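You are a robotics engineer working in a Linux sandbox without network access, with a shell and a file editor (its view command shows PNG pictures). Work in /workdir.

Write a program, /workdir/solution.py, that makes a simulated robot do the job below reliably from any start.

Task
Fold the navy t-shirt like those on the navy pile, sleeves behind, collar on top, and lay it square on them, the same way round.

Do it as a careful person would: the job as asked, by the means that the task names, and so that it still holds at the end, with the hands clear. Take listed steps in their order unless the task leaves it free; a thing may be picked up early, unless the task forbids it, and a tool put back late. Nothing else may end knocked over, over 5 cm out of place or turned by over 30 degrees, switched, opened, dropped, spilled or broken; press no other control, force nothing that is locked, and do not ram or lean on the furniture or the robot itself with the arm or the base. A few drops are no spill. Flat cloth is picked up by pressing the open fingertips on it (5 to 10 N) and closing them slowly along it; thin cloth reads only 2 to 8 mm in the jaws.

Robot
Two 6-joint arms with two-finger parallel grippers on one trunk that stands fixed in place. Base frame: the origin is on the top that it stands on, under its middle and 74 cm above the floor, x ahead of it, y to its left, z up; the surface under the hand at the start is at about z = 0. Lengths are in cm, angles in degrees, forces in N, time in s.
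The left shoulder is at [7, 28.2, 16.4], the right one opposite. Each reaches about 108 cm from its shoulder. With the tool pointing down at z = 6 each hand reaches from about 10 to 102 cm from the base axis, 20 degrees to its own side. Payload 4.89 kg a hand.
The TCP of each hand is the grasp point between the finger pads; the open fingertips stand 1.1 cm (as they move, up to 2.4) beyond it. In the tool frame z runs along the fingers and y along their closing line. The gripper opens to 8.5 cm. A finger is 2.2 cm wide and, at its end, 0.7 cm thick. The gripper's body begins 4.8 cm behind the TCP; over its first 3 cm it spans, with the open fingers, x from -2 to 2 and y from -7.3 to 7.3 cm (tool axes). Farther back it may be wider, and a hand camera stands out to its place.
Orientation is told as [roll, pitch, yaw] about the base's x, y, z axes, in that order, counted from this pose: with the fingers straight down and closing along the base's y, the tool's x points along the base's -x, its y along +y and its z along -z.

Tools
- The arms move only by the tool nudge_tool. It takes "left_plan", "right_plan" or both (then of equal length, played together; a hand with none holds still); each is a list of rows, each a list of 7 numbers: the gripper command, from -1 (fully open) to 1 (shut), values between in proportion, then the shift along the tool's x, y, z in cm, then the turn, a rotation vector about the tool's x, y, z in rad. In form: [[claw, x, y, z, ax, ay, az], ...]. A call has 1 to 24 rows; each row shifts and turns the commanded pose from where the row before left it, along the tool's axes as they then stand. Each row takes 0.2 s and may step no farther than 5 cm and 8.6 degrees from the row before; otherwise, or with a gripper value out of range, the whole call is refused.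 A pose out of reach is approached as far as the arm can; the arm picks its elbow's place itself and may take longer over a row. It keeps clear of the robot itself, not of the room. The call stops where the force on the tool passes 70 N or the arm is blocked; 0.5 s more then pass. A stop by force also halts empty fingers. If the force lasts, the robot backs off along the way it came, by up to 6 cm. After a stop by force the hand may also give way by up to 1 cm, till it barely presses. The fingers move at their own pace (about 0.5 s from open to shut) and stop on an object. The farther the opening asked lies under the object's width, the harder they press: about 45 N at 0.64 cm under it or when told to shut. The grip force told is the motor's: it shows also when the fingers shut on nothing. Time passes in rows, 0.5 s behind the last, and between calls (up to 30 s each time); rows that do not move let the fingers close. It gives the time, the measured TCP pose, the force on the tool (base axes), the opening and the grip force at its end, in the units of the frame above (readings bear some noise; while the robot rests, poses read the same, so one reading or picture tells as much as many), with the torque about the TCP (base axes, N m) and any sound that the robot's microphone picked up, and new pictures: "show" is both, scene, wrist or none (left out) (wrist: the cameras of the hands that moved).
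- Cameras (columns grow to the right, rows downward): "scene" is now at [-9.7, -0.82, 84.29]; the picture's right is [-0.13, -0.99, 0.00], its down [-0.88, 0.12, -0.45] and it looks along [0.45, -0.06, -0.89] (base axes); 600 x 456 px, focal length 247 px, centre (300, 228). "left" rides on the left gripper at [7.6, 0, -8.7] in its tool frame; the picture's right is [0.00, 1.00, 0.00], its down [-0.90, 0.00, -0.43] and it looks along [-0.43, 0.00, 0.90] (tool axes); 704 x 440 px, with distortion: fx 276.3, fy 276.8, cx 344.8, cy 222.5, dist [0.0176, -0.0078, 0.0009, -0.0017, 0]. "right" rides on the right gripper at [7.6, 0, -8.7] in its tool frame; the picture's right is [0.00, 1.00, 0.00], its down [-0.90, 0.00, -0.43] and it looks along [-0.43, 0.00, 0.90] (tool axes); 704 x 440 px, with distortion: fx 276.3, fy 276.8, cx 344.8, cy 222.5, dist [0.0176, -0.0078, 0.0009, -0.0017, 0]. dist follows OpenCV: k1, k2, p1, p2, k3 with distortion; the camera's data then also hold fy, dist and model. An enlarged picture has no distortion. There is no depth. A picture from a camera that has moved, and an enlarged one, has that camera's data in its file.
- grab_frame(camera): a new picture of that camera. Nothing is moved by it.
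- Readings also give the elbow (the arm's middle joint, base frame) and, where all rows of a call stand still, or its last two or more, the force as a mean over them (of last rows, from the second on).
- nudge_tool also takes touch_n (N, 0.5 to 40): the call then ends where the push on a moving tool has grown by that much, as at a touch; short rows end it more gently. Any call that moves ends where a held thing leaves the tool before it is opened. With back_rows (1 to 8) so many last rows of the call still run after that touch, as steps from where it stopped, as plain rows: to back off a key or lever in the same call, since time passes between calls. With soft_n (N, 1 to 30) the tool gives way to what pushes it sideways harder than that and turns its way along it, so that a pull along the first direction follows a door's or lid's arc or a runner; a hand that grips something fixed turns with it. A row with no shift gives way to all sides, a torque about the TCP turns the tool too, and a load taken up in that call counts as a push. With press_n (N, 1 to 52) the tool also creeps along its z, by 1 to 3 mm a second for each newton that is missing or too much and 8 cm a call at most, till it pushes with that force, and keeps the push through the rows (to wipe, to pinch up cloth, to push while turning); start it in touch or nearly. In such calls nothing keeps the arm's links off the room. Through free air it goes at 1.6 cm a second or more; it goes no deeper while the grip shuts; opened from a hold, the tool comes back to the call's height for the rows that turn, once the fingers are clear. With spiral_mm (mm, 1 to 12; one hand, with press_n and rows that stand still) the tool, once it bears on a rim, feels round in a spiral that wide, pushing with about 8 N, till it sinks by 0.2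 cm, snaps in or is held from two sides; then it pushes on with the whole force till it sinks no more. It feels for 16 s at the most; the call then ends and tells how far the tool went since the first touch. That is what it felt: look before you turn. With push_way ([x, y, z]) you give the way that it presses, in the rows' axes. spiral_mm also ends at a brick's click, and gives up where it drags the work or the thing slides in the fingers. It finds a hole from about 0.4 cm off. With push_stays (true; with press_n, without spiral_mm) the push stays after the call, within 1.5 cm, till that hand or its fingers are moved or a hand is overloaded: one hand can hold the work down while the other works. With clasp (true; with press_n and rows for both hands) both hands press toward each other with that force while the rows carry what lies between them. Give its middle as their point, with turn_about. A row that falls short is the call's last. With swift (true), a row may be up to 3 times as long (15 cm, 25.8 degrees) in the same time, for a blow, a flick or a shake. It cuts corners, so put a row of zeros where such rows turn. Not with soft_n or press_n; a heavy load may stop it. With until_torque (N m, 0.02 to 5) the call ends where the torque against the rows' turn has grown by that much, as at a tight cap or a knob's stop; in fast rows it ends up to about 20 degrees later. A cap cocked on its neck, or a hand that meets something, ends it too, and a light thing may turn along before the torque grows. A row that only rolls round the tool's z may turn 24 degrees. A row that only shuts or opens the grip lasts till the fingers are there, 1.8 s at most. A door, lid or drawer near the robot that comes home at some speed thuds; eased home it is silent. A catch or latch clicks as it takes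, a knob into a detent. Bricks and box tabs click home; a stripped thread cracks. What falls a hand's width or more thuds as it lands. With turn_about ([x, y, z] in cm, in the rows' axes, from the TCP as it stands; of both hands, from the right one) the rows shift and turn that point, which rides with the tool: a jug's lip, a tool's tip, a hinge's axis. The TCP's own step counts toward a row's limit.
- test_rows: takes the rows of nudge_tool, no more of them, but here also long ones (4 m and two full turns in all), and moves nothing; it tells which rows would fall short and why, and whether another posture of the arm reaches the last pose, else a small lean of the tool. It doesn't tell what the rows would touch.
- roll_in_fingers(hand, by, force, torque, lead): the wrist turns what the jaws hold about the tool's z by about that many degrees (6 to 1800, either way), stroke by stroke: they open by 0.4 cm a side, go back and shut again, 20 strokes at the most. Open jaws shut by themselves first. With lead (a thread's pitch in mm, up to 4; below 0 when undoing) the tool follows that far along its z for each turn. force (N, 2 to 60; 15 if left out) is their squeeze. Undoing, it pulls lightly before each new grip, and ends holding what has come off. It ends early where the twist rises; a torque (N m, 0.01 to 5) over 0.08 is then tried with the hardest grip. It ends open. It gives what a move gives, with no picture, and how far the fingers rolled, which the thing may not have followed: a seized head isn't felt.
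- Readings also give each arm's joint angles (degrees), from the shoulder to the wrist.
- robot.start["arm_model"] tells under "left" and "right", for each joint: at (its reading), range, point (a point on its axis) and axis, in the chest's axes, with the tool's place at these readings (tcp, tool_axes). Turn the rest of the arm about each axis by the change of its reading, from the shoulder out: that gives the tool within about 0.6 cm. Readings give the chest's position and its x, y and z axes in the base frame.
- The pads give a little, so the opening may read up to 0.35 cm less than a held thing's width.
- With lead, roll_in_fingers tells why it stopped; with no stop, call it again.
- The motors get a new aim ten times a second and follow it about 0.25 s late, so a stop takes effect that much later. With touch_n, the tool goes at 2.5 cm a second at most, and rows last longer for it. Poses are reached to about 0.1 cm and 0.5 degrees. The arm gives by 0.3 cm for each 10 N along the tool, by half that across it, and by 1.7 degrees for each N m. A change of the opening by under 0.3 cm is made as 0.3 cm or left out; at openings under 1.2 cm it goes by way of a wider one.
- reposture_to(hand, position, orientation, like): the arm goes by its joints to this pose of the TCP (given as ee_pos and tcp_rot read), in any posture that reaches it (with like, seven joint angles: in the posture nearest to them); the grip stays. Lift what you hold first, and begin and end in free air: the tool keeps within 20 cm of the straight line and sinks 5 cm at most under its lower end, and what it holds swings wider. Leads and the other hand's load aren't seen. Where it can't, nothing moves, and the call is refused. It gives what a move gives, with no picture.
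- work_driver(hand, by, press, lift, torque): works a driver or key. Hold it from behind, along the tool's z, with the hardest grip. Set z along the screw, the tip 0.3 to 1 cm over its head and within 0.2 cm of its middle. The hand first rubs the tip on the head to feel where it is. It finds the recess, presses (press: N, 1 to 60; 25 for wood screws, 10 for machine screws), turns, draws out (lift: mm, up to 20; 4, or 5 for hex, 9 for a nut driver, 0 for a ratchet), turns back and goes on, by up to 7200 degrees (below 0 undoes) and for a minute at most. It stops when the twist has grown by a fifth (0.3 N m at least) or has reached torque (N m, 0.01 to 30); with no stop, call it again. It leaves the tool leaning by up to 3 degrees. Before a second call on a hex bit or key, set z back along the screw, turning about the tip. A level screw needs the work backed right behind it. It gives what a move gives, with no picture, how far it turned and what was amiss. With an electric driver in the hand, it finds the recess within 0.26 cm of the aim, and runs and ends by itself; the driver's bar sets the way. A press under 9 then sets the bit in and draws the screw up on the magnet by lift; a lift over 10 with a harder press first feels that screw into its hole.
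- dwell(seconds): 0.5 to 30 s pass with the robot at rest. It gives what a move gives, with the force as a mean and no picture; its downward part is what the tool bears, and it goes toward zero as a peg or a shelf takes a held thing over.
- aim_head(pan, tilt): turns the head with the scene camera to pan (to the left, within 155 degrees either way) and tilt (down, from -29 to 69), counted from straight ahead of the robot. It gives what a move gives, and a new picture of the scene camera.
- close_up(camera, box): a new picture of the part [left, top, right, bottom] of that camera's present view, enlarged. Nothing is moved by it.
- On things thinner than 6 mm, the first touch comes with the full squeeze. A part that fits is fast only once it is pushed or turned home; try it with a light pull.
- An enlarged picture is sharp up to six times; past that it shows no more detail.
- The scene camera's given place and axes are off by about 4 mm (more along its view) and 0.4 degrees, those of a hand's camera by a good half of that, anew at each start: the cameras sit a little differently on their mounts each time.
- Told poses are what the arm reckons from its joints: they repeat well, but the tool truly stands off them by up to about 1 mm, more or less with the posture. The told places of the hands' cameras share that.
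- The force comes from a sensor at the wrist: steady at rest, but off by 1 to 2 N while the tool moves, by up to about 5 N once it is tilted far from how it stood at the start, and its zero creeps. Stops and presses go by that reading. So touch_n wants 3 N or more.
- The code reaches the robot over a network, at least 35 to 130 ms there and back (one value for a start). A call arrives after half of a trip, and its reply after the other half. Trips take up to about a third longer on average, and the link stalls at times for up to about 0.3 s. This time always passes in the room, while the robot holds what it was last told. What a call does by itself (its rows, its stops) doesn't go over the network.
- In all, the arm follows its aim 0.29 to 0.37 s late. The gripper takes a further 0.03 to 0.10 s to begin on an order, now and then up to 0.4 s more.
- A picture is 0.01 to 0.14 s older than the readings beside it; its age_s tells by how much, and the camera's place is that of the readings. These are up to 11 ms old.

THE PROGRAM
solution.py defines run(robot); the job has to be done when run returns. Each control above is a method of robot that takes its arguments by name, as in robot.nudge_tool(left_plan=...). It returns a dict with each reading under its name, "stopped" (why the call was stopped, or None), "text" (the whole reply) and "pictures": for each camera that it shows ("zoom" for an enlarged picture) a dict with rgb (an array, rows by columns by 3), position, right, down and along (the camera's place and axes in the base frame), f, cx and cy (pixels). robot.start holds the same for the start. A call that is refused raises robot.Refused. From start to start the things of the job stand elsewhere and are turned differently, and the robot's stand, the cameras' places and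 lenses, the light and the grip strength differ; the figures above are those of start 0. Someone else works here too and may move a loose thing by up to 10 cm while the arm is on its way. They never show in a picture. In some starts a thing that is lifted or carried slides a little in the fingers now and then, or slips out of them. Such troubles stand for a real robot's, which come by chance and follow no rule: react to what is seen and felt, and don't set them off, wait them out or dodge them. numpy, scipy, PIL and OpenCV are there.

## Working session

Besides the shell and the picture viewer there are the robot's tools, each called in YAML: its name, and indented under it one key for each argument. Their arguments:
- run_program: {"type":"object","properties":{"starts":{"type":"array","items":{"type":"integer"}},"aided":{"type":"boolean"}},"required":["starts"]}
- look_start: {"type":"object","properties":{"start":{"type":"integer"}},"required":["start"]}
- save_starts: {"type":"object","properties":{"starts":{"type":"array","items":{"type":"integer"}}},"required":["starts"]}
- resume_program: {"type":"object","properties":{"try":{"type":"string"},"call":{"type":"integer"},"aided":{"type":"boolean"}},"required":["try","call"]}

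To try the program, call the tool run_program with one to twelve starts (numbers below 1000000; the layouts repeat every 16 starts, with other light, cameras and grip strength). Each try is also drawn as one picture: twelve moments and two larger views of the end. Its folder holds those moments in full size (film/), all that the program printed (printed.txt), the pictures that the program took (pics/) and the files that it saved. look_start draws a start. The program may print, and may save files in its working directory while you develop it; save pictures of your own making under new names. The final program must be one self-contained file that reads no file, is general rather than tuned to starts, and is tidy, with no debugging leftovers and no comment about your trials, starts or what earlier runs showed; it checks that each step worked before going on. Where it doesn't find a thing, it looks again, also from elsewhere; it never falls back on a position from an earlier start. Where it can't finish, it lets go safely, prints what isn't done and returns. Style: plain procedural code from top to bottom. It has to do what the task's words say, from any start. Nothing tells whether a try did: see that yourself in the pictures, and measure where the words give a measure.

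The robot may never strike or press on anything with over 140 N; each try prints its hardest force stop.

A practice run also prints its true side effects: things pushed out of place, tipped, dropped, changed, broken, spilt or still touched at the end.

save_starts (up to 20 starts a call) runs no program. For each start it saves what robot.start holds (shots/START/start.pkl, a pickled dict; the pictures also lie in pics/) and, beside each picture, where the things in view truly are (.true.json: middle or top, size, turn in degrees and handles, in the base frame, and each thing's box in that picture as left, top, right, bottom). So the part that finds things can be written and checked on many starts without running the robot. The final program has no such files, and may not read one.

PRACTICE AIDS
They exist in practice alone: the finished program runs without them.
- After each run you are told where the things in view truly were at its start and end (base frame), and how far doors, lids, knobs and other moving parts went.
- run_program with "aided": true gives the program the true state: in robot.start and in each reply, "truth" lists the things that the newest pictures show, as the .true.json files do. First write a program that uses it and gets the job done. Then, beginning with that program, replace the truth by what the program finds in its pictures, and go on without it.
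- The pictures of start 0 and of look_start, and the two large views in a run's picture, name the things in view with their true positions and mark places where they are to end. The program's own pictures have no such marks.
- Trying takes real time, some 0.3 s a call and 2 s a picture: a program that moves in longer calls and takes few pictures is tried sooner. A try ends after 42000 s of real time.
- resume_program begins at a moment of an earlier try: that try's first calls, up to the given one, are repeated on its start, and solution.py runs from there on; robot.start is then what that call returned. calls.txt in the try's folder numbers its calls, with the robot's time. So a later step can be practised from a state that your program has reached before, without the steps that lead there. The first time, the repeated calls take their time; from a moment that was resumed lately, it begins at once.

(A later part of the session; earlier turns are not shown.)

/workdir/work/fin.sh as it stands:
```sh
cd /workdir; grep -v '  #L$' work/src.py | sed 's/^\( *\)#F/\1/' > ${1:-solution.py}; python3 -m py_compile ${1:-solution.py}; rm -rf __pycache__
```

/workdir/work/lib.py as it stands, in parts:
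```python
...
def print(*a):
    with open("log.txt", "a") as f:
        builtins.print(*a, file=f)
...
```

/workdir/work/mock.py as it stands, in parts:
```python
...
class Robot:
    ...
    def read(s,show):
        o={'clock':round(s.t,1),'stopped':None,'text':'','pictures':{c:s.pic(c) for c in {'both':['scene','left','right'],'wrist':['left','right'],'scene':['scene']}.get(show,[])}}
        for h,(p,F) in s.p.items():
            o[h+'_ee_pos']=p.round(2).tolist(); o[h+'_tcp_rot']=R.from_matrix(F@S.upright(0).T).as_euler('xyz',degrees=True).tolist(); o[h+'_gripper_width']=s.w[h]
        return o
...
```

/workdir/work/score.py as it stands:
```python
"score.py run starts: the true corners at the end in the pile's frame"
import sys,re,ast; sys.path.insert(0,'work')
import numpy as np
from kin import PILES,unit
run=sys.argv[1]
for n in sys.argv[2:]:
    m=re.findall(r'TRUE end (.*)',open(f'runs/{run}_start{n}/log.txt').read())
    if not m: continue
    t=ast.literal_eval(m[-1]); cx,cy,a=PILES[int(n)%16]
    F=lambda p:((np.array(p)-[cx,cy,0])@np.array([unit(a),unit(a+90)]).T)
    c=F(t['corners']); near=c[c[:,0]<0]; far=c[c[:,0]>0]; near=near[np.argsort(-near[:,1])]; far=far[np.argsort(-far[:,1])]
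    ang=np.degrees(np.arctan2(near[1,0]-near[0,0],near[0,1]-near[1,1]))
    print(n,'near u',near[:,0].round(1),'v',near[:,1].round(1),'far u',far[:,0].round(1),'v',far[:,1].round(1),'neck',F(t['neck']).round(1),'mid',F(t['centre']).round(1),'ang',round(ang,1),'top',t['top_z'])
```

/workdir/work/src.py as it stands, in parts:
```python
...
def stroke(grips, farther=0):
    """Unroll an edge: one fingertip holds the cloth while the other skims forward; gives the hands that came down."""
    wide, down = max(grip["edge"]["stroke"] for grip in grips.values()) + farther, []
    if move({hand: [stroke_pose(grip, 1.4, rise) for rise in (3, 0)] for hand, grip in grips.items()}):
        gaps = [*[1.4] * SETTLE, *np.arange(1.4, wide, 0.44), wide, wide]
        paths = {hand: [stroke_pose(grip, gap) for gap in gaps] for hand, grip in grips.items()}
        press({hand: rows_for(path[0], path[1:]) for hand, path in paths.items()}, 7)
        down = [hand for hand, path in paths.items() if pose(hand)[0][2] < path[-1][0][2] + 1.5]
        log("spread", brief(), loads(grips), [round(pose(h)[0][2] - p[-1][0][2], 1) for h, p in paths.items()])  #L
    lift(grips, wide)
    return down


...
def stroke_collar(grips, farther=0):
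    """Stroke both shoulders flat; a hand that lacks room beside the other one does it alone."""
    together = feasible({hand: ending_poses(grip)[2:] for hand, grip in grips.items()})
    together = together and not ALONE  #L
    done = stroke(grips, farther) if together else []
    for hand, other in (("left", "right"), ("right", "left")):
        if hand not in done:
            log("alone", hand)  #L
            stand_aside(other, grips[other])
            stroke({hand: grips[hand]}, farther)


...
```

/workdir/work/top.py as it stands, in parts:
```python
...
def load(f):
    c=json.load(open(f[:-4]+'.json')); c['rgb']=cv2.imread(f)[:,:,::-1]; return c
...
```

View /workdir/work/v.png

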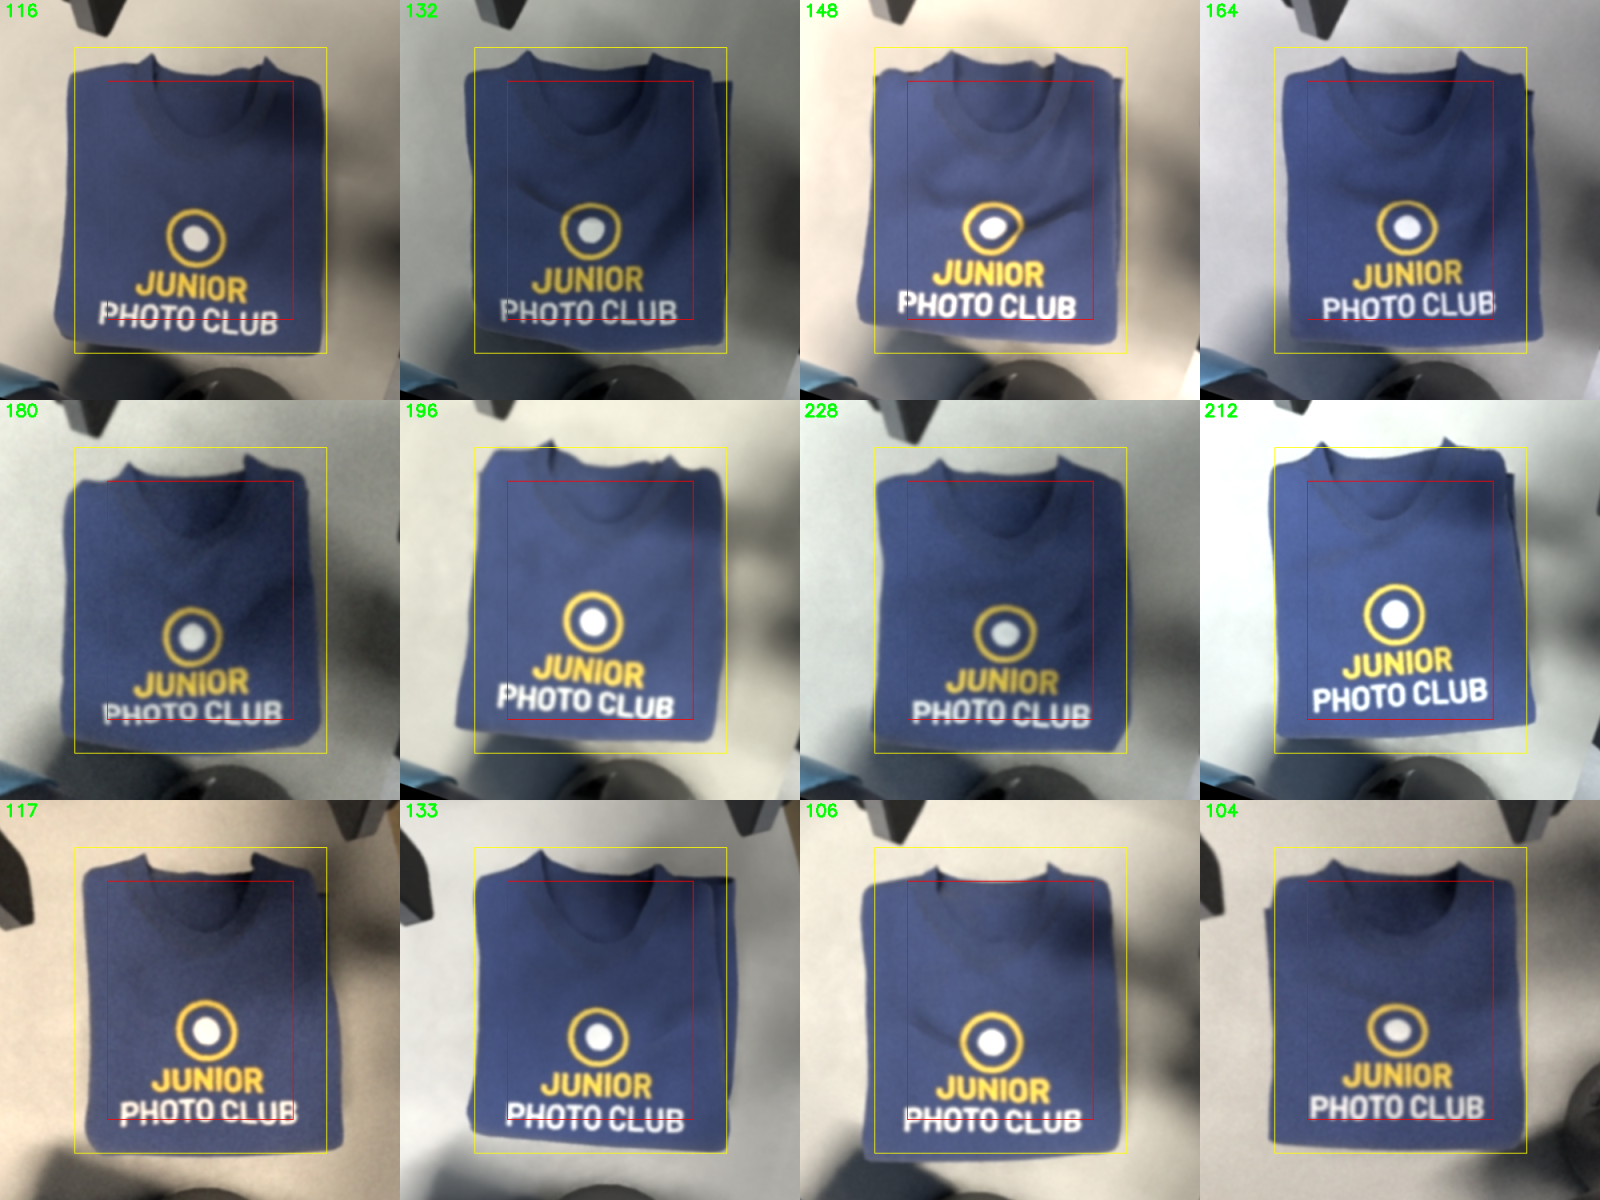

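View /workdir/runs/068_start117/film.png

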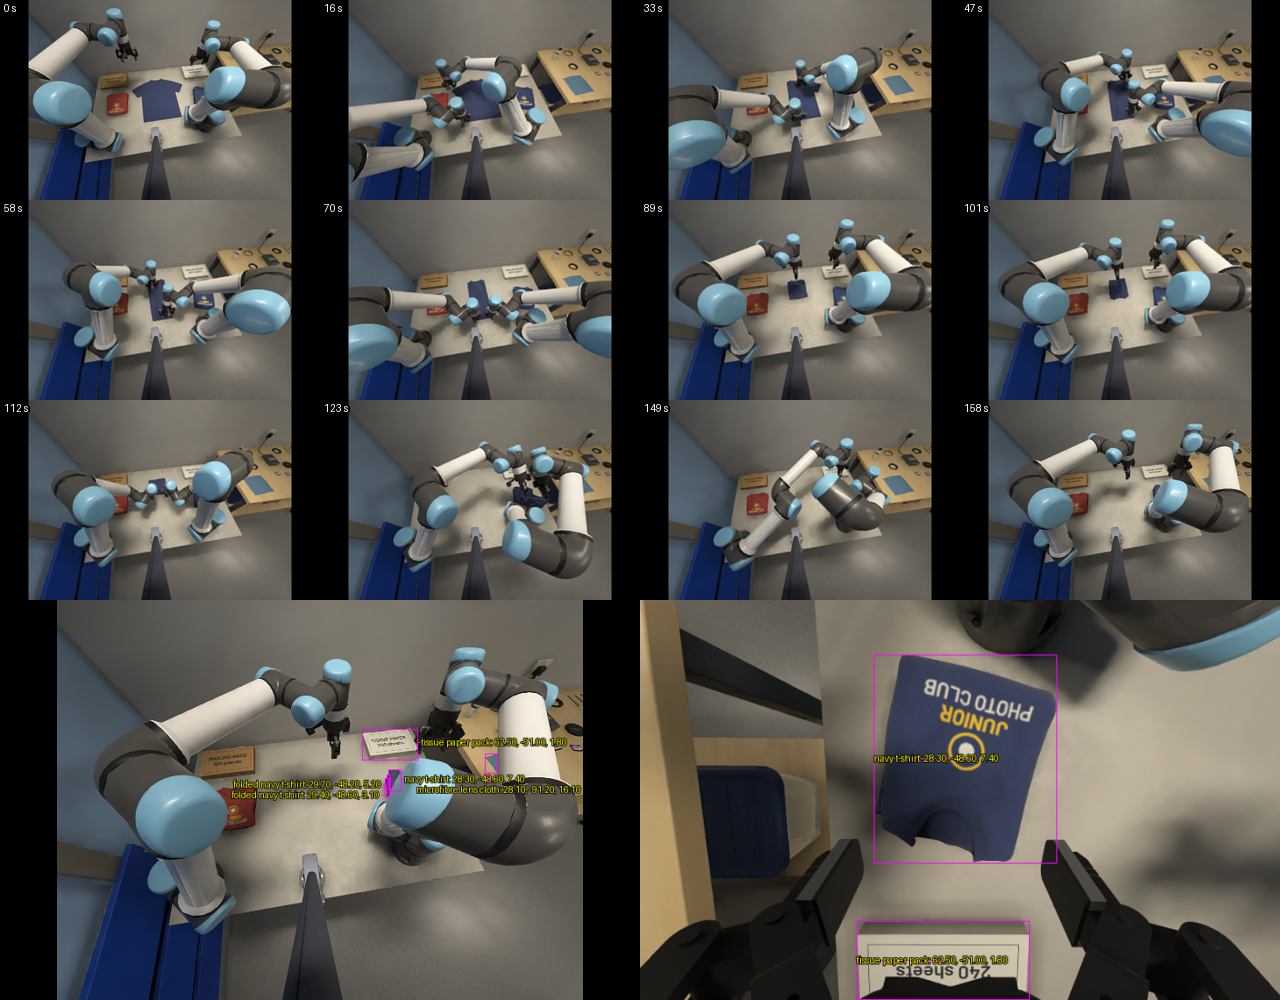

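```bash
cd /workdir && python3 work/score.py 057 $(ls -d runs/057_* | sed 's/.*start//'); python3 work/score.py 064 117 133 149 165 181 197; grep -h '^collar' runs/057_*/log.txt runs/056_*/log.txt | tr '\n' ' '
```

```text
101 near u [-10.  -10.4] v [10.2 -7.5] far u [8.9 8.5] v [ 8.7 -8.8] neck [ 9.9 -0.1] mid [-0.9  0.5] ang -1.4 top 10.2
102 near u [-10.4 -11.1] v [ 9.8 -8.9] far u [8.7 8.2] v [ 9.1 -9.2] neck [10.3  0.3] mid [-1.1  0.2] ang -2.0 top 9.8
103 near u [-11.1 -10.3] v [10.  -8.5] far u [9.3 8.1] v [ 8.7 -9. ] neck [10.   0.2] mid [-1.4  0.4] ang 2.7 top 10.3
104 near u [-10.6 -10.3] v [10.7 -8.2] far u [7.8 8.1] v [10.4 -8.7] neck [ 9.8 -0.6] mid [-1.5  0.9] ang 0.8 top 9.7
106 near u [-10.9 -11.1] v [ 9.6 -9.3] far u [8.5 9.2] v [ 9.1 -8.8] neck [10.   0.4] mid [-1.4 -0. ] ang -0.6 top 9.7
107 near u [-10.8 -10.7] v [ 8.9 -9.7] far u [8.9 9.6] v [ 8.2 -8.1] neck [10.   0.2] mid [-1.4 -0.5] ang 0.1 top 9.8
108 near u [-11.4 -10.3] v [ 9.6 -9.3] far u [9.3 9.7] v [ 9.  -8.3] neck [10.3  0.4] mid [-1.3  0.4] ang 3.1 top 9.4
109 near u [-11.4 -10.1] v [  8.5 -10.3] far u [8.5 9.7] v [ 8.9 -8.2] neck [10.5 -0.3] mid [-1.3 -0.5] ang 4.1 top 9.6
111 near u [-11.4 -10.1] v [ 9.6 -8.8] far u [8.5 8.8] v [ 9.4 -8.3] neck [10.   0.2] mid [-1.3  0.5] ang 4.3 top 9.7
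112 near u [-11.1  -9.9] v [ 9.9 -7.7] far u [8.3 8.9] v [10.8 -8.1] neck [ 9.9 -0.6] mid [-1.3  0.7] ang 3.9 top 10.0
94 near u [-10.2 -10.1] v [ 8.  -9.8] far u [9.5 9.4] v [ 9.6 -9.6] neck [10.7 -0. ] mid [-0.7 -0.5] ang 0.4 top 10.1
99 near u [-10.2 -10. ] v [ 9.8 -9. ] far u [9.2 9.4] v [ 9.4 -9.2] neck [10.6  0.1] mid [-0.4  0.3] ang 0.6 top 9.4
117 near u [-10.8 -11. ] v [ 9.1 -9.8] far u [9.4 8.6] v [ 8.8 -9.5] neck [ 9.9 -0.5] mid [-1.3 -0.6] ang -0.7 top 9.4
133 near u [-10.5 -10.7] v [ 8.5 -9.4] far u [9.3 8.9] v [ 8.3 -8.6] neck [ 9.6 -0.8] mid [-1.4 -0.5] ang -0.6 top 9.7
149 near u [-10.2 -10.2] v [ 9.6 -9.2] far u [8.8 9.3] v [ 9.3 -8.7] neck [ 9.8 -0.5] mid [-0.9  0.1] ang 0.2 top 9.7
165 near u [-10.4 -10.6] v [ 9.9 -9.1] far u [8.6 8.9] v [ 9.9 -8.3] neck [ 9.7 -0.7] mid [-1.2  0.1] ang -0.6 top 9.8
181 near u [-10.9 -10.2] v [  8.8 -10. ] far u [8.2 9.8] v [10.2 -8.7] neck [10.2 -0.6] mid [-0.9 -0.4] ang 2.4 top 9.2
197 near u [ -9.4 -10.4] v [ 9.  -8.9] far u [10.4  8.9] v [ 8.8 -9.1] neck [10.4 -0.7] mid [-0.2 -0.3] ang -2.9 top 9.6
collar 0.06 collar 0.01 collar 0.04 collar 0.03 collar 0.02 collar 0.09 collar 0.03 collar 0.04 collar 0.07 collar 0.01 collar 0.04 collar 0.01 collar 0.05 collar 0.02 collar 0.07 collar 0.03 collar 0.03 collar 0.03 collar 0.05 collar 0.03 collar 0.06 collar 0.03 collar 0.05 collar 0.04 
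```

```bash
cd /workdir && python3 - <<'E'
s=open('work/src.py').read()
def rep(a,b):
    global s
    assert s.count(a)==1,(s.count(a),a)
    s=s.replace(a,b)
rep('path[-1][0][2] + 1.5]','path[-1][0][2] + 1.0]')
rep('''    """Stroke both shoulders flat; a hand that lacks room beside the other one does it alone."""''','''    """Stroke both shoulders flat; a hand that lacks room for it beside the other one does it alone."""''')
open('work/src.py','w').write(s)
E
sh work/fin.sh && cp solution.py work/final_069.py && cp work/src.py work/src_069.py && diff work/final_061.py solution.py; awk 'length>120' solution.py | wc -l; grep -nE 'log\(|truth|peek|ALONE|open\(|#L|#F' solution.py; python3 -m pyflakes solution.py 2>&1 | head; md5sum solution.py
```

```text
572,573c572,573
<     """Unroll an edge: one fingertip holds the cloth down while the other skims forward."""
<     wide = max(grip["edge"]["stroke"] for grip in grips.values()) + farther
---
>     """Unroll an edge: one fingertip holds the cloth while the other skims forward; gives the hands that came down."""
>     wide, down = max(grip["edge"]["stroke"] for grip in grips.values()) + farther, []
577a578
>         down = [hand for hand, path in paths.items() if pose(hand)[0][2] < path[-1][0][2] + 1.0]
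578a580,596
>     return down
> 
> 
> def stand_aside(hand, grip):
>     """Take a hand up and on past the collar, which leaves the other arm room."""
>     outward = HANDS[hand] * np.cross(UP, grip["inward"])
>     move({hand: [tip_pose(grip["end"] + 17 * grip["inward"] + 5 * outward + 10 * UP, grip["frame"], 1.4)]})
> 
> 
> def stroke_collar(grips, farther=0):
>     """Stroke both shoulders flat; a hand that lacks room for it beside the other one does it alone."""
>     together = feasible({hand: ending_poses(grip)[2:] for hand, grip in grips.items()})
>     done = stroke(grips, farther) if together else []
>     for hand, other in (("left", "right"), ("right", "left")):
>         if hand not in done:
>             stand_aside(other, grips[other])
>             stroke({hand: grips[hand]}, farther)
589,590c607,608
< def smooth_out(grips, most=CLOTH_ROWS):
<     """Let go of an edge, in calls of at most so many rows, and stroke it flat."""
---
> def release(grips, most=CLOTH_ROWS):
>     """Let go of an edge, in calls of at most so many rows; a side's fold that has crept inward is drawn back."""
597d614
<     stroke(grips)
633c650,651
<     smooth_out(grips)
---
>     release(grips)
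>     stroke(grips)
829,836c847,856
<     # Where no way leaves room for the whole stroke at the end, one will do that leaves room to let go.
<     for ending in (slice(None), slice(2)):
<         for lean in (0, 6, 10, 15, 21, 27, 36):
<             paths, grips = {}, {}
<             for hand in HANDS:
<                 paths[hand], grips[hand] = laying_poses(shirt, pile, hand, lean)
<             if feasible({hand: lead[hand] + paths[hand] + ending_poses(grips[hand])[ending] for hand in HANDS}):
<                 return paths, grips
---
>     # Where no way leaves both hands room to stroke together at the end, one will do that leaves room to let go.
>     leans = (0, 6, 10, 15)
>     ways = [({"left": lean, "right": lean}, slice(None)) for lean in leans]
>     ways += [({"left": left, "right": right}, slice(2)) for right in leans for left in (*leans, 21, 27)]
>     for lean, ending in ways:
>         paths, grips = {}, {}
>         for hand in HANDS:
>             paths[hand], grips[hand] = laying_poses(shirt, pile, hand, lean[hand])
>         if feasible({hand: lead[hand] + paths[hand] + ending_poses(grips[hand])[ending] for hand in HANDS}):
>             return paths, grips
890c910,911
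<     smooth_out(grips, most=4)
---
>     release(grips, most=4)
>     stroke_collar(grips)
923,924c944,945
<             move({hand: [stroke_pose(grips[hand], 1.4, 12)]})
<         stroke(grips, farther=1.9)
---
>             move({hand: [tip_pose(grips[hand]["end"] + 10 * UP, grips[hand]["frame"], 1.4)]})
>         stroke_collar(grips, farther=1.9)
0
python3.13: No module named pyflakes
7392f6f99086157c7b77a8abd21bb9e5  solution.py
```

run_program:
  starts: [244,260,276,245,261,248,250,253,254,240,241,242]

```text
start 244: the program ran to its end; ended at 158 s after 87 calls; force stops 0; side effects: none; picture: runs/069_start244/film.png
truly, at the start (base frame, cm): navy t-shirt middle [38.1, 7.0, 0.2], its own corners (two of the hem, then the upper outer ends) [[15.0, -9.7, 0.2], [15.0, 23.6, 0.2], [49.6, 32.2, 0.3], [49.6, -18.2, 0.3]], the middle of its top edge [58.4, 7.0, 0.2], 100% lying open; mailing bags pack middle [62.5, 50.0, 1.8], turned -90.0 degrees; folded red t-shirt middle [36.5, 45.8, 3.1], turned -89.0 degrees; tissue paper pack middle [62.5, -36.0, 1.8], turned -90.0 degrees; folded red t-shirt middle [36.9, 45.1, 1.0], turned -91.0 degrees; folded navy t-shirt middle [26.6, -32.5, 5.2], turned -71.0 degrees; folded navy t-shirt middle [26.5, -32.7, 3.1], turned -70.0 degrees; folded navy t-shirt middle [27.3, -32.8, 1.0], turned -72.0 degrees
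truly, at the end (base frame, cm): navy t-shirt middle [25.7, -32.6, 7.6], its own corners (two of the hem, then the upper outer ends) [[32.6, -25.8, 7.3], [36.0, -32.4, 7.1], [24.8, -28.1, 8.5], [30.5, -35.1, 7.1]], the middle of its top edge [35.8, -28.5, 6.9], 26% lying open; folded navy t-shirt middle [26.6, -32.5, 5.2], turned -71.0 degrees; folded navy t-shirt middle [26.5, -32.7, 3.1], turned -70.0 degrees; folded navy t-shirt middle [27.3, -32.8, 1.0], turned -72.0 degrees; tissue paper pack middle [62.5, -36.0, 1.8], turned -90.0 degrees; microfibre lens cloth middle [28.1, -76.2, 16.1], its own corners [[18.3, -67.8, 16.2], [19.6, -85.5, 16.1], [37.3, -84.3, 16.2], [36.0, -66.7, 16.1]], 100% lying open

start 260: the program ran to its end; ended at 162 s after 83 calls; force stops 0; side effects: none; picture: runs/069_start260/film.png
truly, at the start (base frame, cm): navy t-shirt middle [38.1, 7.0, 0.2], its own corners (two of the hem, then the upper outer ends) [[15.0, -9.7, 0.2], [15.0, 23.6, 0.2], [49.6, 32.2, 0.3], [49.6, -18.2, 0.3]], the middle of its top edge [58.4, 7.0, 0.2], 100% lying open; folded red t-shirt middle [36.5, 45.8, 3.1], turned -89.0 degrees; tissue paper pack middle [62.5, -36.0, 1.8], turned -90.0 degrees; mailing bags pack middle [62.5, 50.0, 1.8], turned -90.0 degrees; folded red t-shirt middle [36.9, 45.1, 1.0], turned -91.0 degrees; folded navy t-shirt middle [26.6, -32.5, 5.2], turned -71.0 degrees; folded navy t-shirt middle [26.5, -32.7, 3.1], turned -70.0 degrees; folded navy t-shirt middle [27.3, -32.8, 1.0], turned -72.0 degrees
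truly, at the end (base frame, cm): navy t-shirt middle [25.7, -32.7, 7.5], its own corners (two of the hem, then the upper outer ends) [[33.1, -26.9, 7.2], [36.0, -33.7, 7.2], [24.6, -29.2, 8.4], [30.9, -35.0, 7.1]], the middle of its top edge [35.9, -28.9, 6.4], 27% lying open; folded navy t-shirt middle [26.6, -32.5, 5.2], turned -71.0 degrees; folded navy t-shirt middle [26.5, -32.7, 3.1], turned -70.0 degrees; folded navy t-shirt middle [27.3, -32.8, 1.0], turned -72.0 degrees; tissue paper pack middle [62.5, -36.0, 1.8], turned -90.0 degrees; microfibre lens cloth middle [28.1, -76.2, 16.1], its own corners [[18.3, -67.8, 16.2], [19.6, -85.5, 16.1], [37.3, -84.3, 16.2], [36.0, -66.7, 16.1]], 100% lying open

start 276: the program ran to its end; ended at 164 s after 87 calls; force stops 0; side effects: none; picture: runs/069_start276/film.png
truly, at the start (base frame, cm): navy t-shirt middle [38.1, 7.0, 0.2], its own corners (two of the hem, then the upper outer ends) [[15.0, -9.7, 0.2], [15.0, 23.6, 0.2], [49.6, 32.2, 0.3], [49.6, -18.2, 0.3]], the middle of its top edge [58.4, 7.0, 0.2], 100% lying open; mailing bags pack middle [62.5, 50.0, 1.8], turned -90.0 degrees; tissue paper pack middle [62.5, -36.0, 1.8], turned -90.0 degrees; folded red t-shirt middle [36.5, 45.8, 3.1], turned -89.0 degrees; folded red t-shirt middle [36.9, 45.1, 1.0], turned -91.0 degrees
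truly, at the end (base frame, cm): navy t-shirt middle [25.9, -32.7, 7.5], its own corners (two of the hem, then the upper outer ends) [[33.3, -25.3, 7.2], [34.4, -33.7, 7.2], [25.1, -28.4, 7.6], [30.8, -34.7, 7.0]], the middle of its top edge [36.5, -29.8, 6.4], 28% lying open; folded navy t-shirt middle [26.6, -32.5, 5.2], turned -71.0 degrees; folded navy t-shirt middle [26.5, -32.7, 3.1], turned -70.0 degrees; folded navy t-shirt middle [27.3, -32.8, 1.0], turned -72.0 degrees; tissue paper pack middle [62.5, -36.0, 1.8], turned -90.0 degrees; microfibre lens cloth middle [28.1, -76.2, 16.1], its own corners [[18.3, -67.8, 16.2], [19.6, -85.5, 16.1], [37.3, -84.3, 16.2], [36.0, -66.7, 16.1]], 100% lying open

start 245: the program ran to its end; ended at 67 s after 50 calls; force stops 0; side effects: club tee is still touched; picture: runs/069_start245/film.png
truly, at the start (base frame, cm): navy t-shirt middle [38.1, -8.0, 0.2], its own corners (two of the hem, then the upper outer ends) [[15.0, -24.7, 0.2], [15.0, 8.6, 0.2], [49.6, 17.2, 0.3], [49.6, -33.2, 0.3]], the middle of its top edge [58.4, -8.0, 0.2], 100% lying open; tissue paper pack middle [62.5, -51.0, 1.8], turned -90.0 degrees; folded navy t-shirt middle [29.7, -48.2, 5.2], turned -105.0 degrees; folded navy t-shirt middle [29.4, -48.6, 3.1], turned -103.0 degrees; folded navy t-shirt middle [29.9, -49.1, 1.0], turned -106.0 degrees; mailing bags pack middle [62.5, 35.0, 1.8], turned -90.0 degrees; folded red t-shirt middle [36.5, 30.8, 3.1], turned -89.0 degrees; folded red t-shirt middle [36.9, 30.1, 1.0], turned -91.0 degrees
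truly, at the end (base frame, cm): navy t-shirt middle [23.7, -9.3, 0.8], its own corners (two of the hem, then the upper outer ends) [[7.6, -25.3, 0.2], [5.3, -5.3, 1.5], [30.9, -10.8, 1.0], [31.2, -29.3, 0.3]], the middle of its top edge [39.3, -5.5, 0.2], 62% lying open; tissue paper pack middle [62.5, -51.0, 1.8], turned -90.0 degrees; folded navy t-shirt middle [29.7, -48.2, 5.2], turned -105.0 degrees; folded navy t-shirt middle [29.4, -48.6, 3.1], turned -103.0 degrees; folded navy t-shirt middle [29.9, -49.1, 1.0], turned -106.0 degrees; lens cleaner pump middle [61.8, -87.0, 28.0], slid to -0.0 (shut 0.0, open 0.6)
truly, parts that move: lens cleaner pump slides from 0 (shut) to 6 (open) mm: -0 at the start, -0 to -0 on the way, -0 at the end
Not done: the navy t-shirt was lost from sight

start 261: the program ran to its end; ended at 150 s after 81 calls; force stops 0; side effects: none; picture: runs/069_start261/film.png
truly, at the start (base frame, cm): navy t-shirt middle [38.1, -8.0, 0.2], its own corners (two of the hem, then the upper outer ends) [[15.0, -24.7, 0.2], [15.0, 8.6, 0.2], [49.6, 17.2, 0.3], [49.6, -33.2, 0.3]], the middle of its top edge [58.4, -8.0, 0.2], 100% lying open; mailing bags pack middle [62.5, 35.0, 1.8], turned -90.0 degrees; tissue paper pack middle [62.5, -51.0, 1.8], turned -90.0 degrees; folded red t-shirt middle [36.5, 30.8, 3.1], turned -89.0 degrees; folded red t-shirt middle [36.9, 30.1, 1.0], turned -91.0 degrees; folded navy t-shirt middle [29.7, -48.2, 5.2], turned -105.0 degrees; folded navy t-shirt middle [29.4, -48.6, 3.1], turned -103.0 degrees; folded navy t-shirt middle [29.9, -49.1, 1.0], turned -106.0 degrees
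truly, at the end (base frame, cm): navy t-shirt middle [28.7, -47.8, 7.5], its own corners (two of the hem, then the upper outer ends) [[39.3, -45.9, 7.5], [37.4, -53.6, 7.7], [31.5, -43.5, 7.8], [32.8, -52.3, 6.9]], the middle of its top edge [38.8, -50.9, 7.0], 26% lying open; folded navy t-shirt middle [29.7, -48.2, 5.2], turned -105.0 degrees; folded navy t-shirt middle [29.4, -48.6, 3.1], turned -103.0 degrees; folded navy t-shirt middle [29.9, -49.1, 1.0], turned -106.0 degrees; tissue paper pack middle [62.5, -51.0, 1.8], turned -90.0 degrees; microfibre lens cloth middle [28.1, -91.2, 16.1], its own corners [[18.3, -82.8, 16.2], [19.6, -100.5, 16.1], [37.3, -99.3, 16.2], [36.0, -81.7, 16.1]], 100% lying open

start 248: the program ran to its end; ended at 146 s after 80 calls; force stops 0; side effects: none; picture: runs/069_start248/film.png
truly, at the start (base frame, cm): navy t-shirt middle [38.1, 12.0, 0.2], its own corners (two of the hem, then the upper outer ends) [[15.0, -4.7, 0.2], [15.0, 28.6, 0.2], [49.6, 37.2, 0.3], [49.6, -13.2, 0.3]], the middle of its top edge [58.4, 12.0, 0.2], 100% lying open; mailing bags pack middle [62.5, 55.0, 1.8], turned -90.0 degrees; folded red t-shirt middle [36.5, 50.8, 3.1], turned -89.0 degrees; folded red t-shirt middle [36.9, 50.1, 1.0], turned -91.0 degrees; tissue paper pack middle [62.5, -31.0, 1.8], turned -90.0 degrees; folded navy t-shirt middle [23.5, -22.7, 5.2], turned -104.0 degrees; folded navy t-shirt middle [23.3, -23.3, 3.1], turned -103.0 degrees
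truly, at the end (base frame, cm): navy t-shirt middle [21.7, -22.4, 7.4], its own corners (two of the hem, then the upper outer ends) [[31.5, -20.7, 7.2], [28.8, -26.9, 7.2], [25.3, -17.7, 7.8], [25.2, -27.5, 7.4]], the middle of its top edge [32.5, -25.6, 6.7], 27% lying open; folded navy t-shirt middle [23.5, -22.8, 5.2], turned -104.0 degrees; folded navy t-shirt middle [23.3, -23.3, 3.1], turned -103.0 degrees; folded navy t-shirt middle [23.7, -23.8, 1.0], turned -105.0 degrees; tissue paper pack middle [62.5, -31.0, 1.8], turned -90.0 degrees

start 250: the program ran to its end; ended at 148 s after 75 calls; force stops 0; side effects: none; picture: runs/069_start250/film.png
truly, at the start (base frame, cm): navy t-shirt middle [38.1, 2.0, 0.2], its own corners (two of the hem, then the upper outer ends) [[15.0, -14.7, 0.2], [15.0, 18.6, 0.2], [49.6, 27.2, 0.3], [49.6, -23.2, 0.3]], the middle of its top edge [58.4, 2.0, 0.2], 100% lying open; mailing bags pack middle [62.5, 45.0, 1.8], turned -90.0 degrees; folded red t-shirt middle [36.5, 40.8, 3.1], turned -89.0 degrees; tissue paper pack middle [62.5, -41.0, 1.8], turned -90.0 degrees; folded red t-shirt middle [36.9, 40.1, 1.0], turned -91.0 degrees; folded navy t-shirt middle [29.9, -35.4, 5.2], turned -69.0 degrees; folded navy t-shirt middle [29.8, -35.7, 3.1], turned -68.0 degrees; folded navy t-shirt middle [30.6, -35.8, 1.0], turned -70.0 degrees
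truly, at the end (base frame, cm): navy t-shirt middle [29.5, -35.1, 7.4], its own corners (two of the hem, then the upper outer ends) [[37.1, -27.7, 7.2], [39.1, -34.7, 7.7], [28.9, -29.7, 7.7], [34.9, -37.9, 7.3]], the middle of its top edge [39.9, -31.9, 6.6], 27% lying open; folded navy t-shirt middle [29.9, -35.4, 5.2], turned -69.0 degrees; folded navy t-shirt middle [29.8, -35.7, 3.1], turned -68.0 degrees; folded navy t-shirt middle [30.6, -35.8, 1.0], turned -70.0 degrees; tissue paper pack middle [62.5, -41.0, 1.8], turned -90.0 degrees

start 253: the program ran to its end; ended at 153 s after 77 calls; force stops 0; side effects: none; picture: runs/069_start253/film.png
truly, at the start (base frame, cm): navy t-shirt middle [38.1, 2.0, 0.2], its own corners (two of the hem, then the upper outer ends) [[15.0, -14.7, 0.2], [15.0, 18.6, 0.2], [49.6, 27.2, 0.3], [49.6, -23.2, 0.3]], the middle of its top edge [58.4, 2.0, 0.2], 100% lying open; folded red t-shirt middle [36.5, 40.8, 3.1], turned -89.0 degrees; folded red t-shirt middle [36.9, 40.1, 1.0], turned -91.0 degrees; mailing bags pack middle [62.5, 45.0, 1.8], turned -90.0 degrees; tissue paper pack middle [62.5, -41.0, 1.8], turned -90.0 degrees; folded navy t-shirt middle [32.7, -40.5, 5.2], turned -113.0 degrees; folded navy t-shirt middle [32.4, -40.3, 3.1], turned -112.0 degrees; folded navy t-shirt middle [32.7, -40.8, 1.0], turned -115.0 degrees
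truly, at the end (base frame, cm): navy t-shirt middle [31.9, -40.7, 7.5], its own corners (two of the hem, then the upper outer ends) [[41.3, -41.2, 7.6], [39.0, -46.7, 7.3], [35.0, -37.5, 8.0], [33.6, -46.1, 7.1]], the middle of its top edge [42.1, -45.2, 6.4], 28% lying open; folded navy t-shirt middle [32.7, -40.5, 5.2], turned -113.0 degrees; folded navy t-shirt middle [32.4, -40.3, 3.1], turned -112.0 degrees; folded navy t-shirt middle [32.7, -40.8, 1.0], turned -115.0 degrees; tissue paper pack middle [62.5, -41.0, 1.8], turned -90.0 degrees; microfibre lens cloth middle [28.1, -81.2, 16.1], its own corners [[18.3, -72.8, 16.2], [19.6, -90.5, 16.1], [37.3, -89.3, 16.2], [36.0, -71.7, 16.1]], 100% lying open; lens cleaner bottle middle [61.8, -77.0, 21.4], turned -70.0 degrees

start 254: the program ran to its end; ended at 139 s after 79 calls; force stops 0; side effects: none; picture: runs/069_start254/film.png
truly, at the start (base frame, cm): navy t-shirt middle [38.1, 12.0, 0.2], its own corners (two of the hem, then the upper outer ends) [[15.0, -4.7, 0.2], [15.0, 28.6, 0.2], [49.6, 37.2, 0.3], [49.6, -13.2, 0.3]], the middle of its top edge [58.4, 12.0, 0.2], 100% lying open; mailing bags pack middle [62.5, 55.0, 1.8], turned -90.0 degrees; folded red t-shirt middle [36.5, 50.8, 3.1], turned -89.0 degrees; folded red t-shirt middle [36.9, 50.1, 1.0], turned -91.0 degrees; tissue paper pack middle [62.5, -31.0, 1.8], turned -90.0 degrees; folded navy t-shirt middle [24.2, -20.6, 5.2], turned -109.0 degrees
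truly, at the end (base frame, cm): navy t-shirt middle [23.0, -20.4, 7.7], its own corners (two of the hem, then the upper outer ends) [[32.8, -20.5, 7.2], [29.7, -26.5, 7.7], [26.8, -16.9, 8.3], [24.2, -26.1, 7.3]], the middle of its top edge [33.1, -24.2, 6.4], 25% lying open; folded navy t-shirt middle [24.2, -20.6, 5.2], turned -109.0 degrees; folded navy t-shirt middle [23.9, -20.7, 3.1], turned -108.0 degrees; folded navy t-shirt middle [24.3, -21.2, 1.0], turned -110.0 degrees; folded red t-shirt middle [36.5, 50.8, 3.1], turned -89.0 degrees; tissue paper pack middle [62.5, -31.0, 1.8], turned -90.0 degrees; folded red t-shirt middle [36.9, 50.1, 1.0], turned -91.0 degrees

start 240: the program ran to its end; ended at 147 s after 75 calls; force stops 0; side effects: none; picture: runs/069_start240/film.png
truly, at the start (base frame, cm): navy t-shirt middle [38.1, 2.0, 0.2], its own corners (two of the hem, then the upper outer ends) [[15.0, -14.7, 0.2], [15.0, 18.6, 0.2], [49.6, 27.2, 0.3], [49.6, -23.2, 0.3]], the middle of its top edge [58.4, 2.0, 0.2], 100% lying open; mailing bags pack middle [62.5, 45.0, 1.8], turned -90.0 degrees; folded navy t-shirt middle [32.2, -34.9, 5.2], turned -105.0 degrees; tissue paper pack middle [62.5, -41.0, 1.8], turned -90.0 degrees; folded navy t-shirt middle [32.0, -35.4, 3.1], turned -103.0 degrees; folded navy t-shirt middle [32.4, -35.9, 1.0], turned -106.0 degrees; folded red t-shirt middle [36.5, 40.8, 3.1], turned -89.0 degrees; folded red t-shirt middle [36.9, 40.1, 1.0], turned -91.0 degrees
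truly, at the end (base frame, cm): navy t-shirt middle [31.8, -34.6, 7.4], its own corners (two of the hem, then the upper outer ends) [[41.6, -34.5, 7.5], [39.4, -40.9, 7.2], [35.3, -30.8, 7.7], [34.5, -40.3, 7.1]], the middle of its top edge [42.5, -37.1, 6.6], 27% lying open; folded navy t-shirt middle [32.3, -34.9, 5.2], turned -105.0 degrees; folded navy t-shirt middle [32.0, -35.4, 3.1], turned -103.0 degrees; folded navy t-shirt middle [32.4, -35.9, 1.0], turned -106.0 degrees; tissue paper pack middle [62.5, -41.0, 1.8], turned -90.0 degrees

start 241: the program ran to its end; ended at 138 s after 79 calls; force stops 0; side effects: none; picture: runs/069_start241/film.png
truly, at the start (base frame, cm): navy t-shirt middle [38.1, 12.0, 0.2], its own corners (two of the hem, then the upper outer ends) [[15.0, -4.7, 0.2], [15.0, 28.6, 0.2], [49.6, 37.2, 0.3], [49.6, -13.2, 0.3]], the middle of its top edge [58.4, 12.0, 0.2], 100% lying open; folded red t-shirt middle [36.5, 50.8, 3.1], turned -89.0 degrees; folded red t-shirt middle [36.9, 50.1, 1.0], turned -91.0 degrees; mailing bags pack middle [62.5, 55.0, 1.8], turned -90.0 degrees; tissue paper pack middle [62.5, -31.0, 1.8], turned -90.0 degrees; folded navy t-shirt middle [36.5, -28.4, 5.2], turned -96.0 degrees; folded navy t-shirt middle [36.3, -28.8, 3.1], turned -95.0 degrees
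truly, at the end (base frame, cm): navy t-shirt middle [35.4, -27.7, 7.4], its own corners (two of the hem, then the upper outer ends) [[44.7, -25.0, 7.2], [43.5, -32.1, 7.6], [37.7, -23.7, 7.5], [39.4, -32.1, 7.2]], the middle of its top edge [46.4, -29.7, 6.4], 27% lying open; folded navy t-shirt middle [36.5, -28.4, 5.2], turned -96.0 degrees; folded navy t-shirt middle [36.3, -28.8, 3.1], turned -95.0 degrees; folded navy t-shirt middle [36.8, -29.6, 1.0], turned -98.0 degrees; tissue paper pack middle [62.5, -31.0, 1.8], turned -90.0 degrees; lens cleaner pump middle [61.8, -67.0, 28.0], slid to -0.0 (shut 0.0, open 0.6); lens cleaner bottle middle [61.8, -67.0, 21.4], turned -70.0 degrees
truly, parts that move: lens cleaner pump slides from 0 (shut) to 6 (open) mm: -0 at the start, -0 to -0 on the way, -0 at the end

start 242: the program ran to its end; ended at 150 s after 75 calls; force stops 0; side effects: none; picture: runs/069_start242/film.png
truly, at the start (base frame, cm): navy t-shirt middle [38.1, 2.0, 0.2], its own corners (two of the hem, then the upper outer ends) [[15.0, -14.7, 0.2], [15.0, 18.6, 0.2], [49.6, 27.2, 0.3], [49.6, -23.2, 0.3]], the middle of its top edge [58.4, 2.0, 0.2], 100% lying open; mailing bags pack middle [62.5, 45.0, 1.8], turned -90.0 degrees; tissue paper pack middle [62.5, -41.0, 1.8], turned -90.0 degrees; folded red t-shirt middle [36.5, 40.8, 3.1], turned -89.0 degrees; folded red t-shirt middle [36.9, 40.1, 1.0], turned -91.0 degrees; folded navy t-shirt middle [34.6, -39.6, 5.2], turned -102.0 degrees; folded navy t-shirt middle [34.4, -40.2, 3.1], turned -101.0 degrees; folded navy t-shirt middle [34.8, -40.7, 1.0], turned -103.0 degrees
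truly, at the end (base frame, cm): navy t-shirt middle [33.6, -39.2, 7.4], its own corners (two of the hem, then the upper outer ends) [[43.7, -38.0, 7.6], [42.4, -43.7, 7.4], [34.2, -34.8, 7.8], [35.0, -44.0, 7.1]], the middle of its top edge [44.2, -41.0, 6.7], 26% lying open; folded navy t-shirt middle [34.6, -39.6, 5.2], turned -102.0 degrees; folded navy t-shirt middle [34.4, -40.2, 3.1], turned -101.0 degrees; folded navy t-shirt middle [34.8, -40.7, 1.0], turned -103.0 degrees; tissue paper pack middle [62.5, -41.0, 1.8], turned -90.0 degrees; lens cleaner pump middle [61.8, -77.0, 28.0], slid to -0.0 (shut 0.0, open 0.6); lens cleaner bottle middle [61.8, -77.0, 21.4], turned -70.0 degrees; microfibre lens cloth middle [28.1, -81.2, 16.1], its own corners [[18.3, -72.8, 16.2], [19.6, -90.5, 16.1], [37.3, -89.3, 16.2], [36.0, -71.7, 16.1]], 100% lying open
truly, parts that move: lens cleaner pump slides from 0 (shut) to 6 (open) mm: -0 at the start, -0 to -0 on the way, -0 at the end
```

View /workdir/runs/069_start245/film.png

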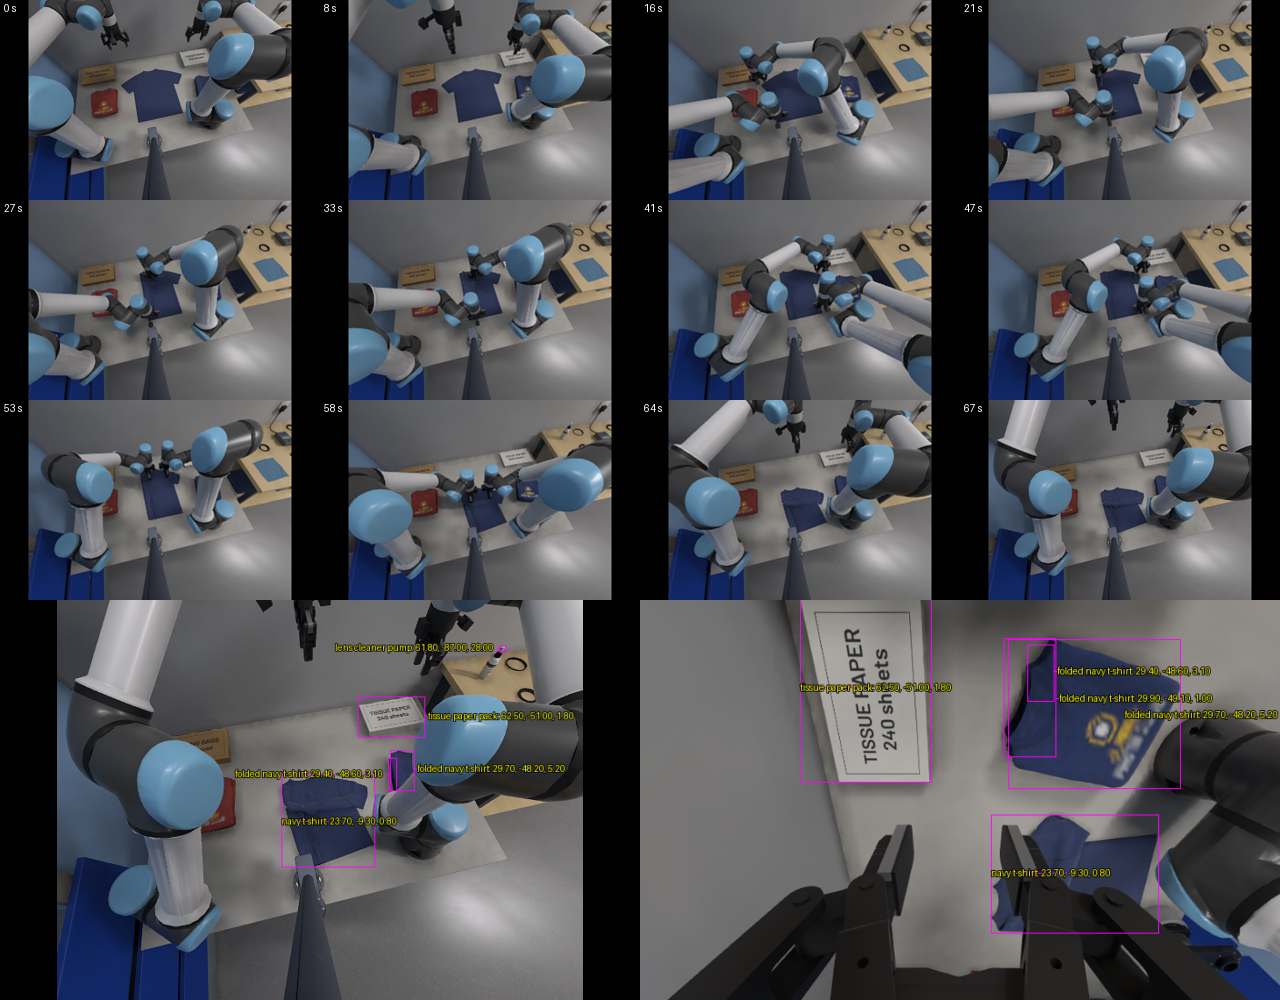

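```bash
cd /workdir; md5sum solution.py; cat runs/069_start245/calls.txt | tr '\n' ';'; echo; ls runs/069_start245/pics/*.png | xargs -n1 basename | tr '\n' ' '; echo; ls runs/069_start245/film; cat runs/069_start245/printed.txt; echo; head -32 runs/069_start261/calls.txt | tr '\n' ';'; cat work/mont.py
```

```text
7392f6f99086157c7b77a8abd21bb9e5  solution.py
1 2.4 s nudge_tool;2 4.2 s nudge_tool;3 7.7 s nudge_tool;4 10.9 s nudge_tool;5 12.3 s nudge_tool;6 12.4 s test_rows;7 16.3 s nudge_tool;8 17.3 s nudge_tool;9 19.4 s nudge_tool;10 21.4 s nudge_tool;11 23.1 s nudge_tool;12 25.4 s nudge_tool;13 26.8 s nudge_tool;14 29.5 s nudge_tool;15 32.7 s nudge_tool;16 34.7 s nudge_tool;17 37.0 s nudge_tool;18 37.1 s test_rows;19 37.1 s test_rows;20 37.2 s test_rows;21 41.1 s nudge_tool;22 42.1 s nudge_tool;23 44.3 s nudge_tool;24 45.6 s nudge_tool;25 46.5 s nudge_tool;26 47.5 s nudge_tool;27 48.5 s nudge_tool;28 48.6 s test_rows;29 48.7 s test_rows;30 48.7 s test_rows;31 48.8 s test_rows;32 48.9 s test_rows;33 48.9 s test_rows;34 49.0 s test_rows;35 49.0 s test_rows;36 49.1 s test_rows;37 49.2 s test_rows;38 49.2 s test_rows;39 49.3 s test_rows;40 49.3 s test_rows;41 49.4 s test_rows;42 52.9 s nudge_tool;43 55.6 s nudge_tool;44 58.4 s nudge_tool;45 59.7 s nudge_tool;46 62.4 s nudge_tool;47 63.6 s nudge_tool;48 64.8 s nudge_tool;49 66.1 s nudge_tool;50 67.5 s nudge_tool;
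000_left.png 000_right.png 000_scene.png 001_left.png 001_right.png 002_right.png 003_left.png 003_right.png 005_left.png 005_right.png 006_left.png 006_right.png 008_left.png 008_right.png 015_left.png 015_right.png 022_left.png 022_right.png 026_left.png 026_right.png 033_left.png 033_right.png 034_left.png 034_right.png 055_left.png 055_right.png 056_left.png 056_right.png 058_left.png 058_right.png 
00_0s.png
01_8s.png
02_16s.png
03_21s.png
04_27s.png
05_33s.png
06_41s.png
07_47s.png
08_53s.png
09_58s.png
10_64s.png
11_67s.png
Not done: the navy t-shirt was lost from sight

1 2.6 s nudge_tool;2 4.3 s nudge_tool;3 7.8 s nudge_tool;4 11.0 s nudge_tool;5 12.3 s nudge_tool;6 12.4 s test_rows;7 17.0 s nudge_tool;8 19.0 s nudge_tool;9 21.1 s nudge_tool;10 22.9 s nudge_tool;11 25.3 s nudge_tool;12 27.6 s nudge_tool;13 28.9 s nudge_tool;14 31.6 s nudge_tool;15 34.7 s nudge_tool;16 36.0 s nudge_tool;17 38.3 s nudge_tool;18 38.4 s test_rows;19 38.5 s test_rows;20 38.5 s test_rows;21 43.3 s nudge_tool;22 45.2 s nudge_tool;23 47.2 s nudge_tool;24 49.1 s nudge_tool;25 50.8 s nudge_tool;26 53.1 s nudge_tool;27 54.5 s nudge_tool;28 57.1 s nudge_tool;29 60.2 s nudge_tool;30 61.5 s nudge_tool;31 64.6 s nudge_tool;32 64.8 s test_rows;import pickle,numpy as np,cv2
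for g in range(4):
    ims=[]
    for s in range(g*4,g*4+4):
        d=pickle.load(open(f'shots/{s}/start.pkl','rb'))
        im=np.ascontiguousarray(d['pictures']['scene']['rgb'][:,:,::-1])
        im=cv2.resize(im,(840,638),interpolation=cv2.INTER_CUBIC)
        cv2.putText(im,str(s),(10,30),0,1,(0,255,255),2)
        ims.append(im)
    cv2.imwrite(f'work/m{g}.png',np.vstack([np.hstack(ims[:2]),np.hstack(ims[2:])]))
```

```bash
cd /workdir && python3 - <<'E'
import cv2,numpy as np,json
d='runs/069_start245/pics/'
names=['022_left','026_left','026_right','033_left','033_right','034_left','034_right','055_left','058_left']
ims=[]
for n in names:
    im=cv2.resize(cv2.imread(d+n+'.png'),(563,352)); cv2.putText(im,n,(5,22),0,.8,(0,255,0),2); ims.append(im)
    j=json.load(open(d+n+'.json')); print(n,np.round(j['position'],1),np.round(j['along'],2),np.round(j['right'],2),j.get('age_s'))
cv2.imwrite('work/v.png',np.vstack([np.hstack(ims[i:i+3]) for i in range(0,9,3)]))
E
```

```text
022_left [23.6 -8.2 48. ] [ 0.43 -0.   -0.9 ] [0. 1. 0.] 0.016
026_left [ 40.4 -31.8  15.3] [ 0.43  0.   -0.9 ] [0. 1. 0.] 0.021
026_right [ 11.  -23.1  16.8] [ 0.24 -0.01 -0.97] [ 0.    1.   -0.01] 0.025
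033_left [ 39.6 -28.5  16.8] [ 0.42 -0.06 -0.9 ] [ 0.14  0.99 -0.  ] 0.035
033_right [ 10.9 -23.1  13.1] [ 0.24 -0.   -0.97] [ 0.  1. -0.] 0.04
034_left [ 39.9 -26.1  19.2] [ 0.41 -0.12 -0.9 ] [ 0.27  0.96 -0.  ] 0.035
034_right [ 10.9 -23.1  13.1] [ 0.24 -0.   -0.97] [ 0.  1. -0.] 0.04
055_left [47.7 -5.1 40.3] [-0.   -0.43 -0.9 ] [ 1.  0. -0.] 0.027
058_left [47.6 -3.5 46.1] [ 0.   -0.43 -0.9 ] [1. 0. 0.] 0.047
```

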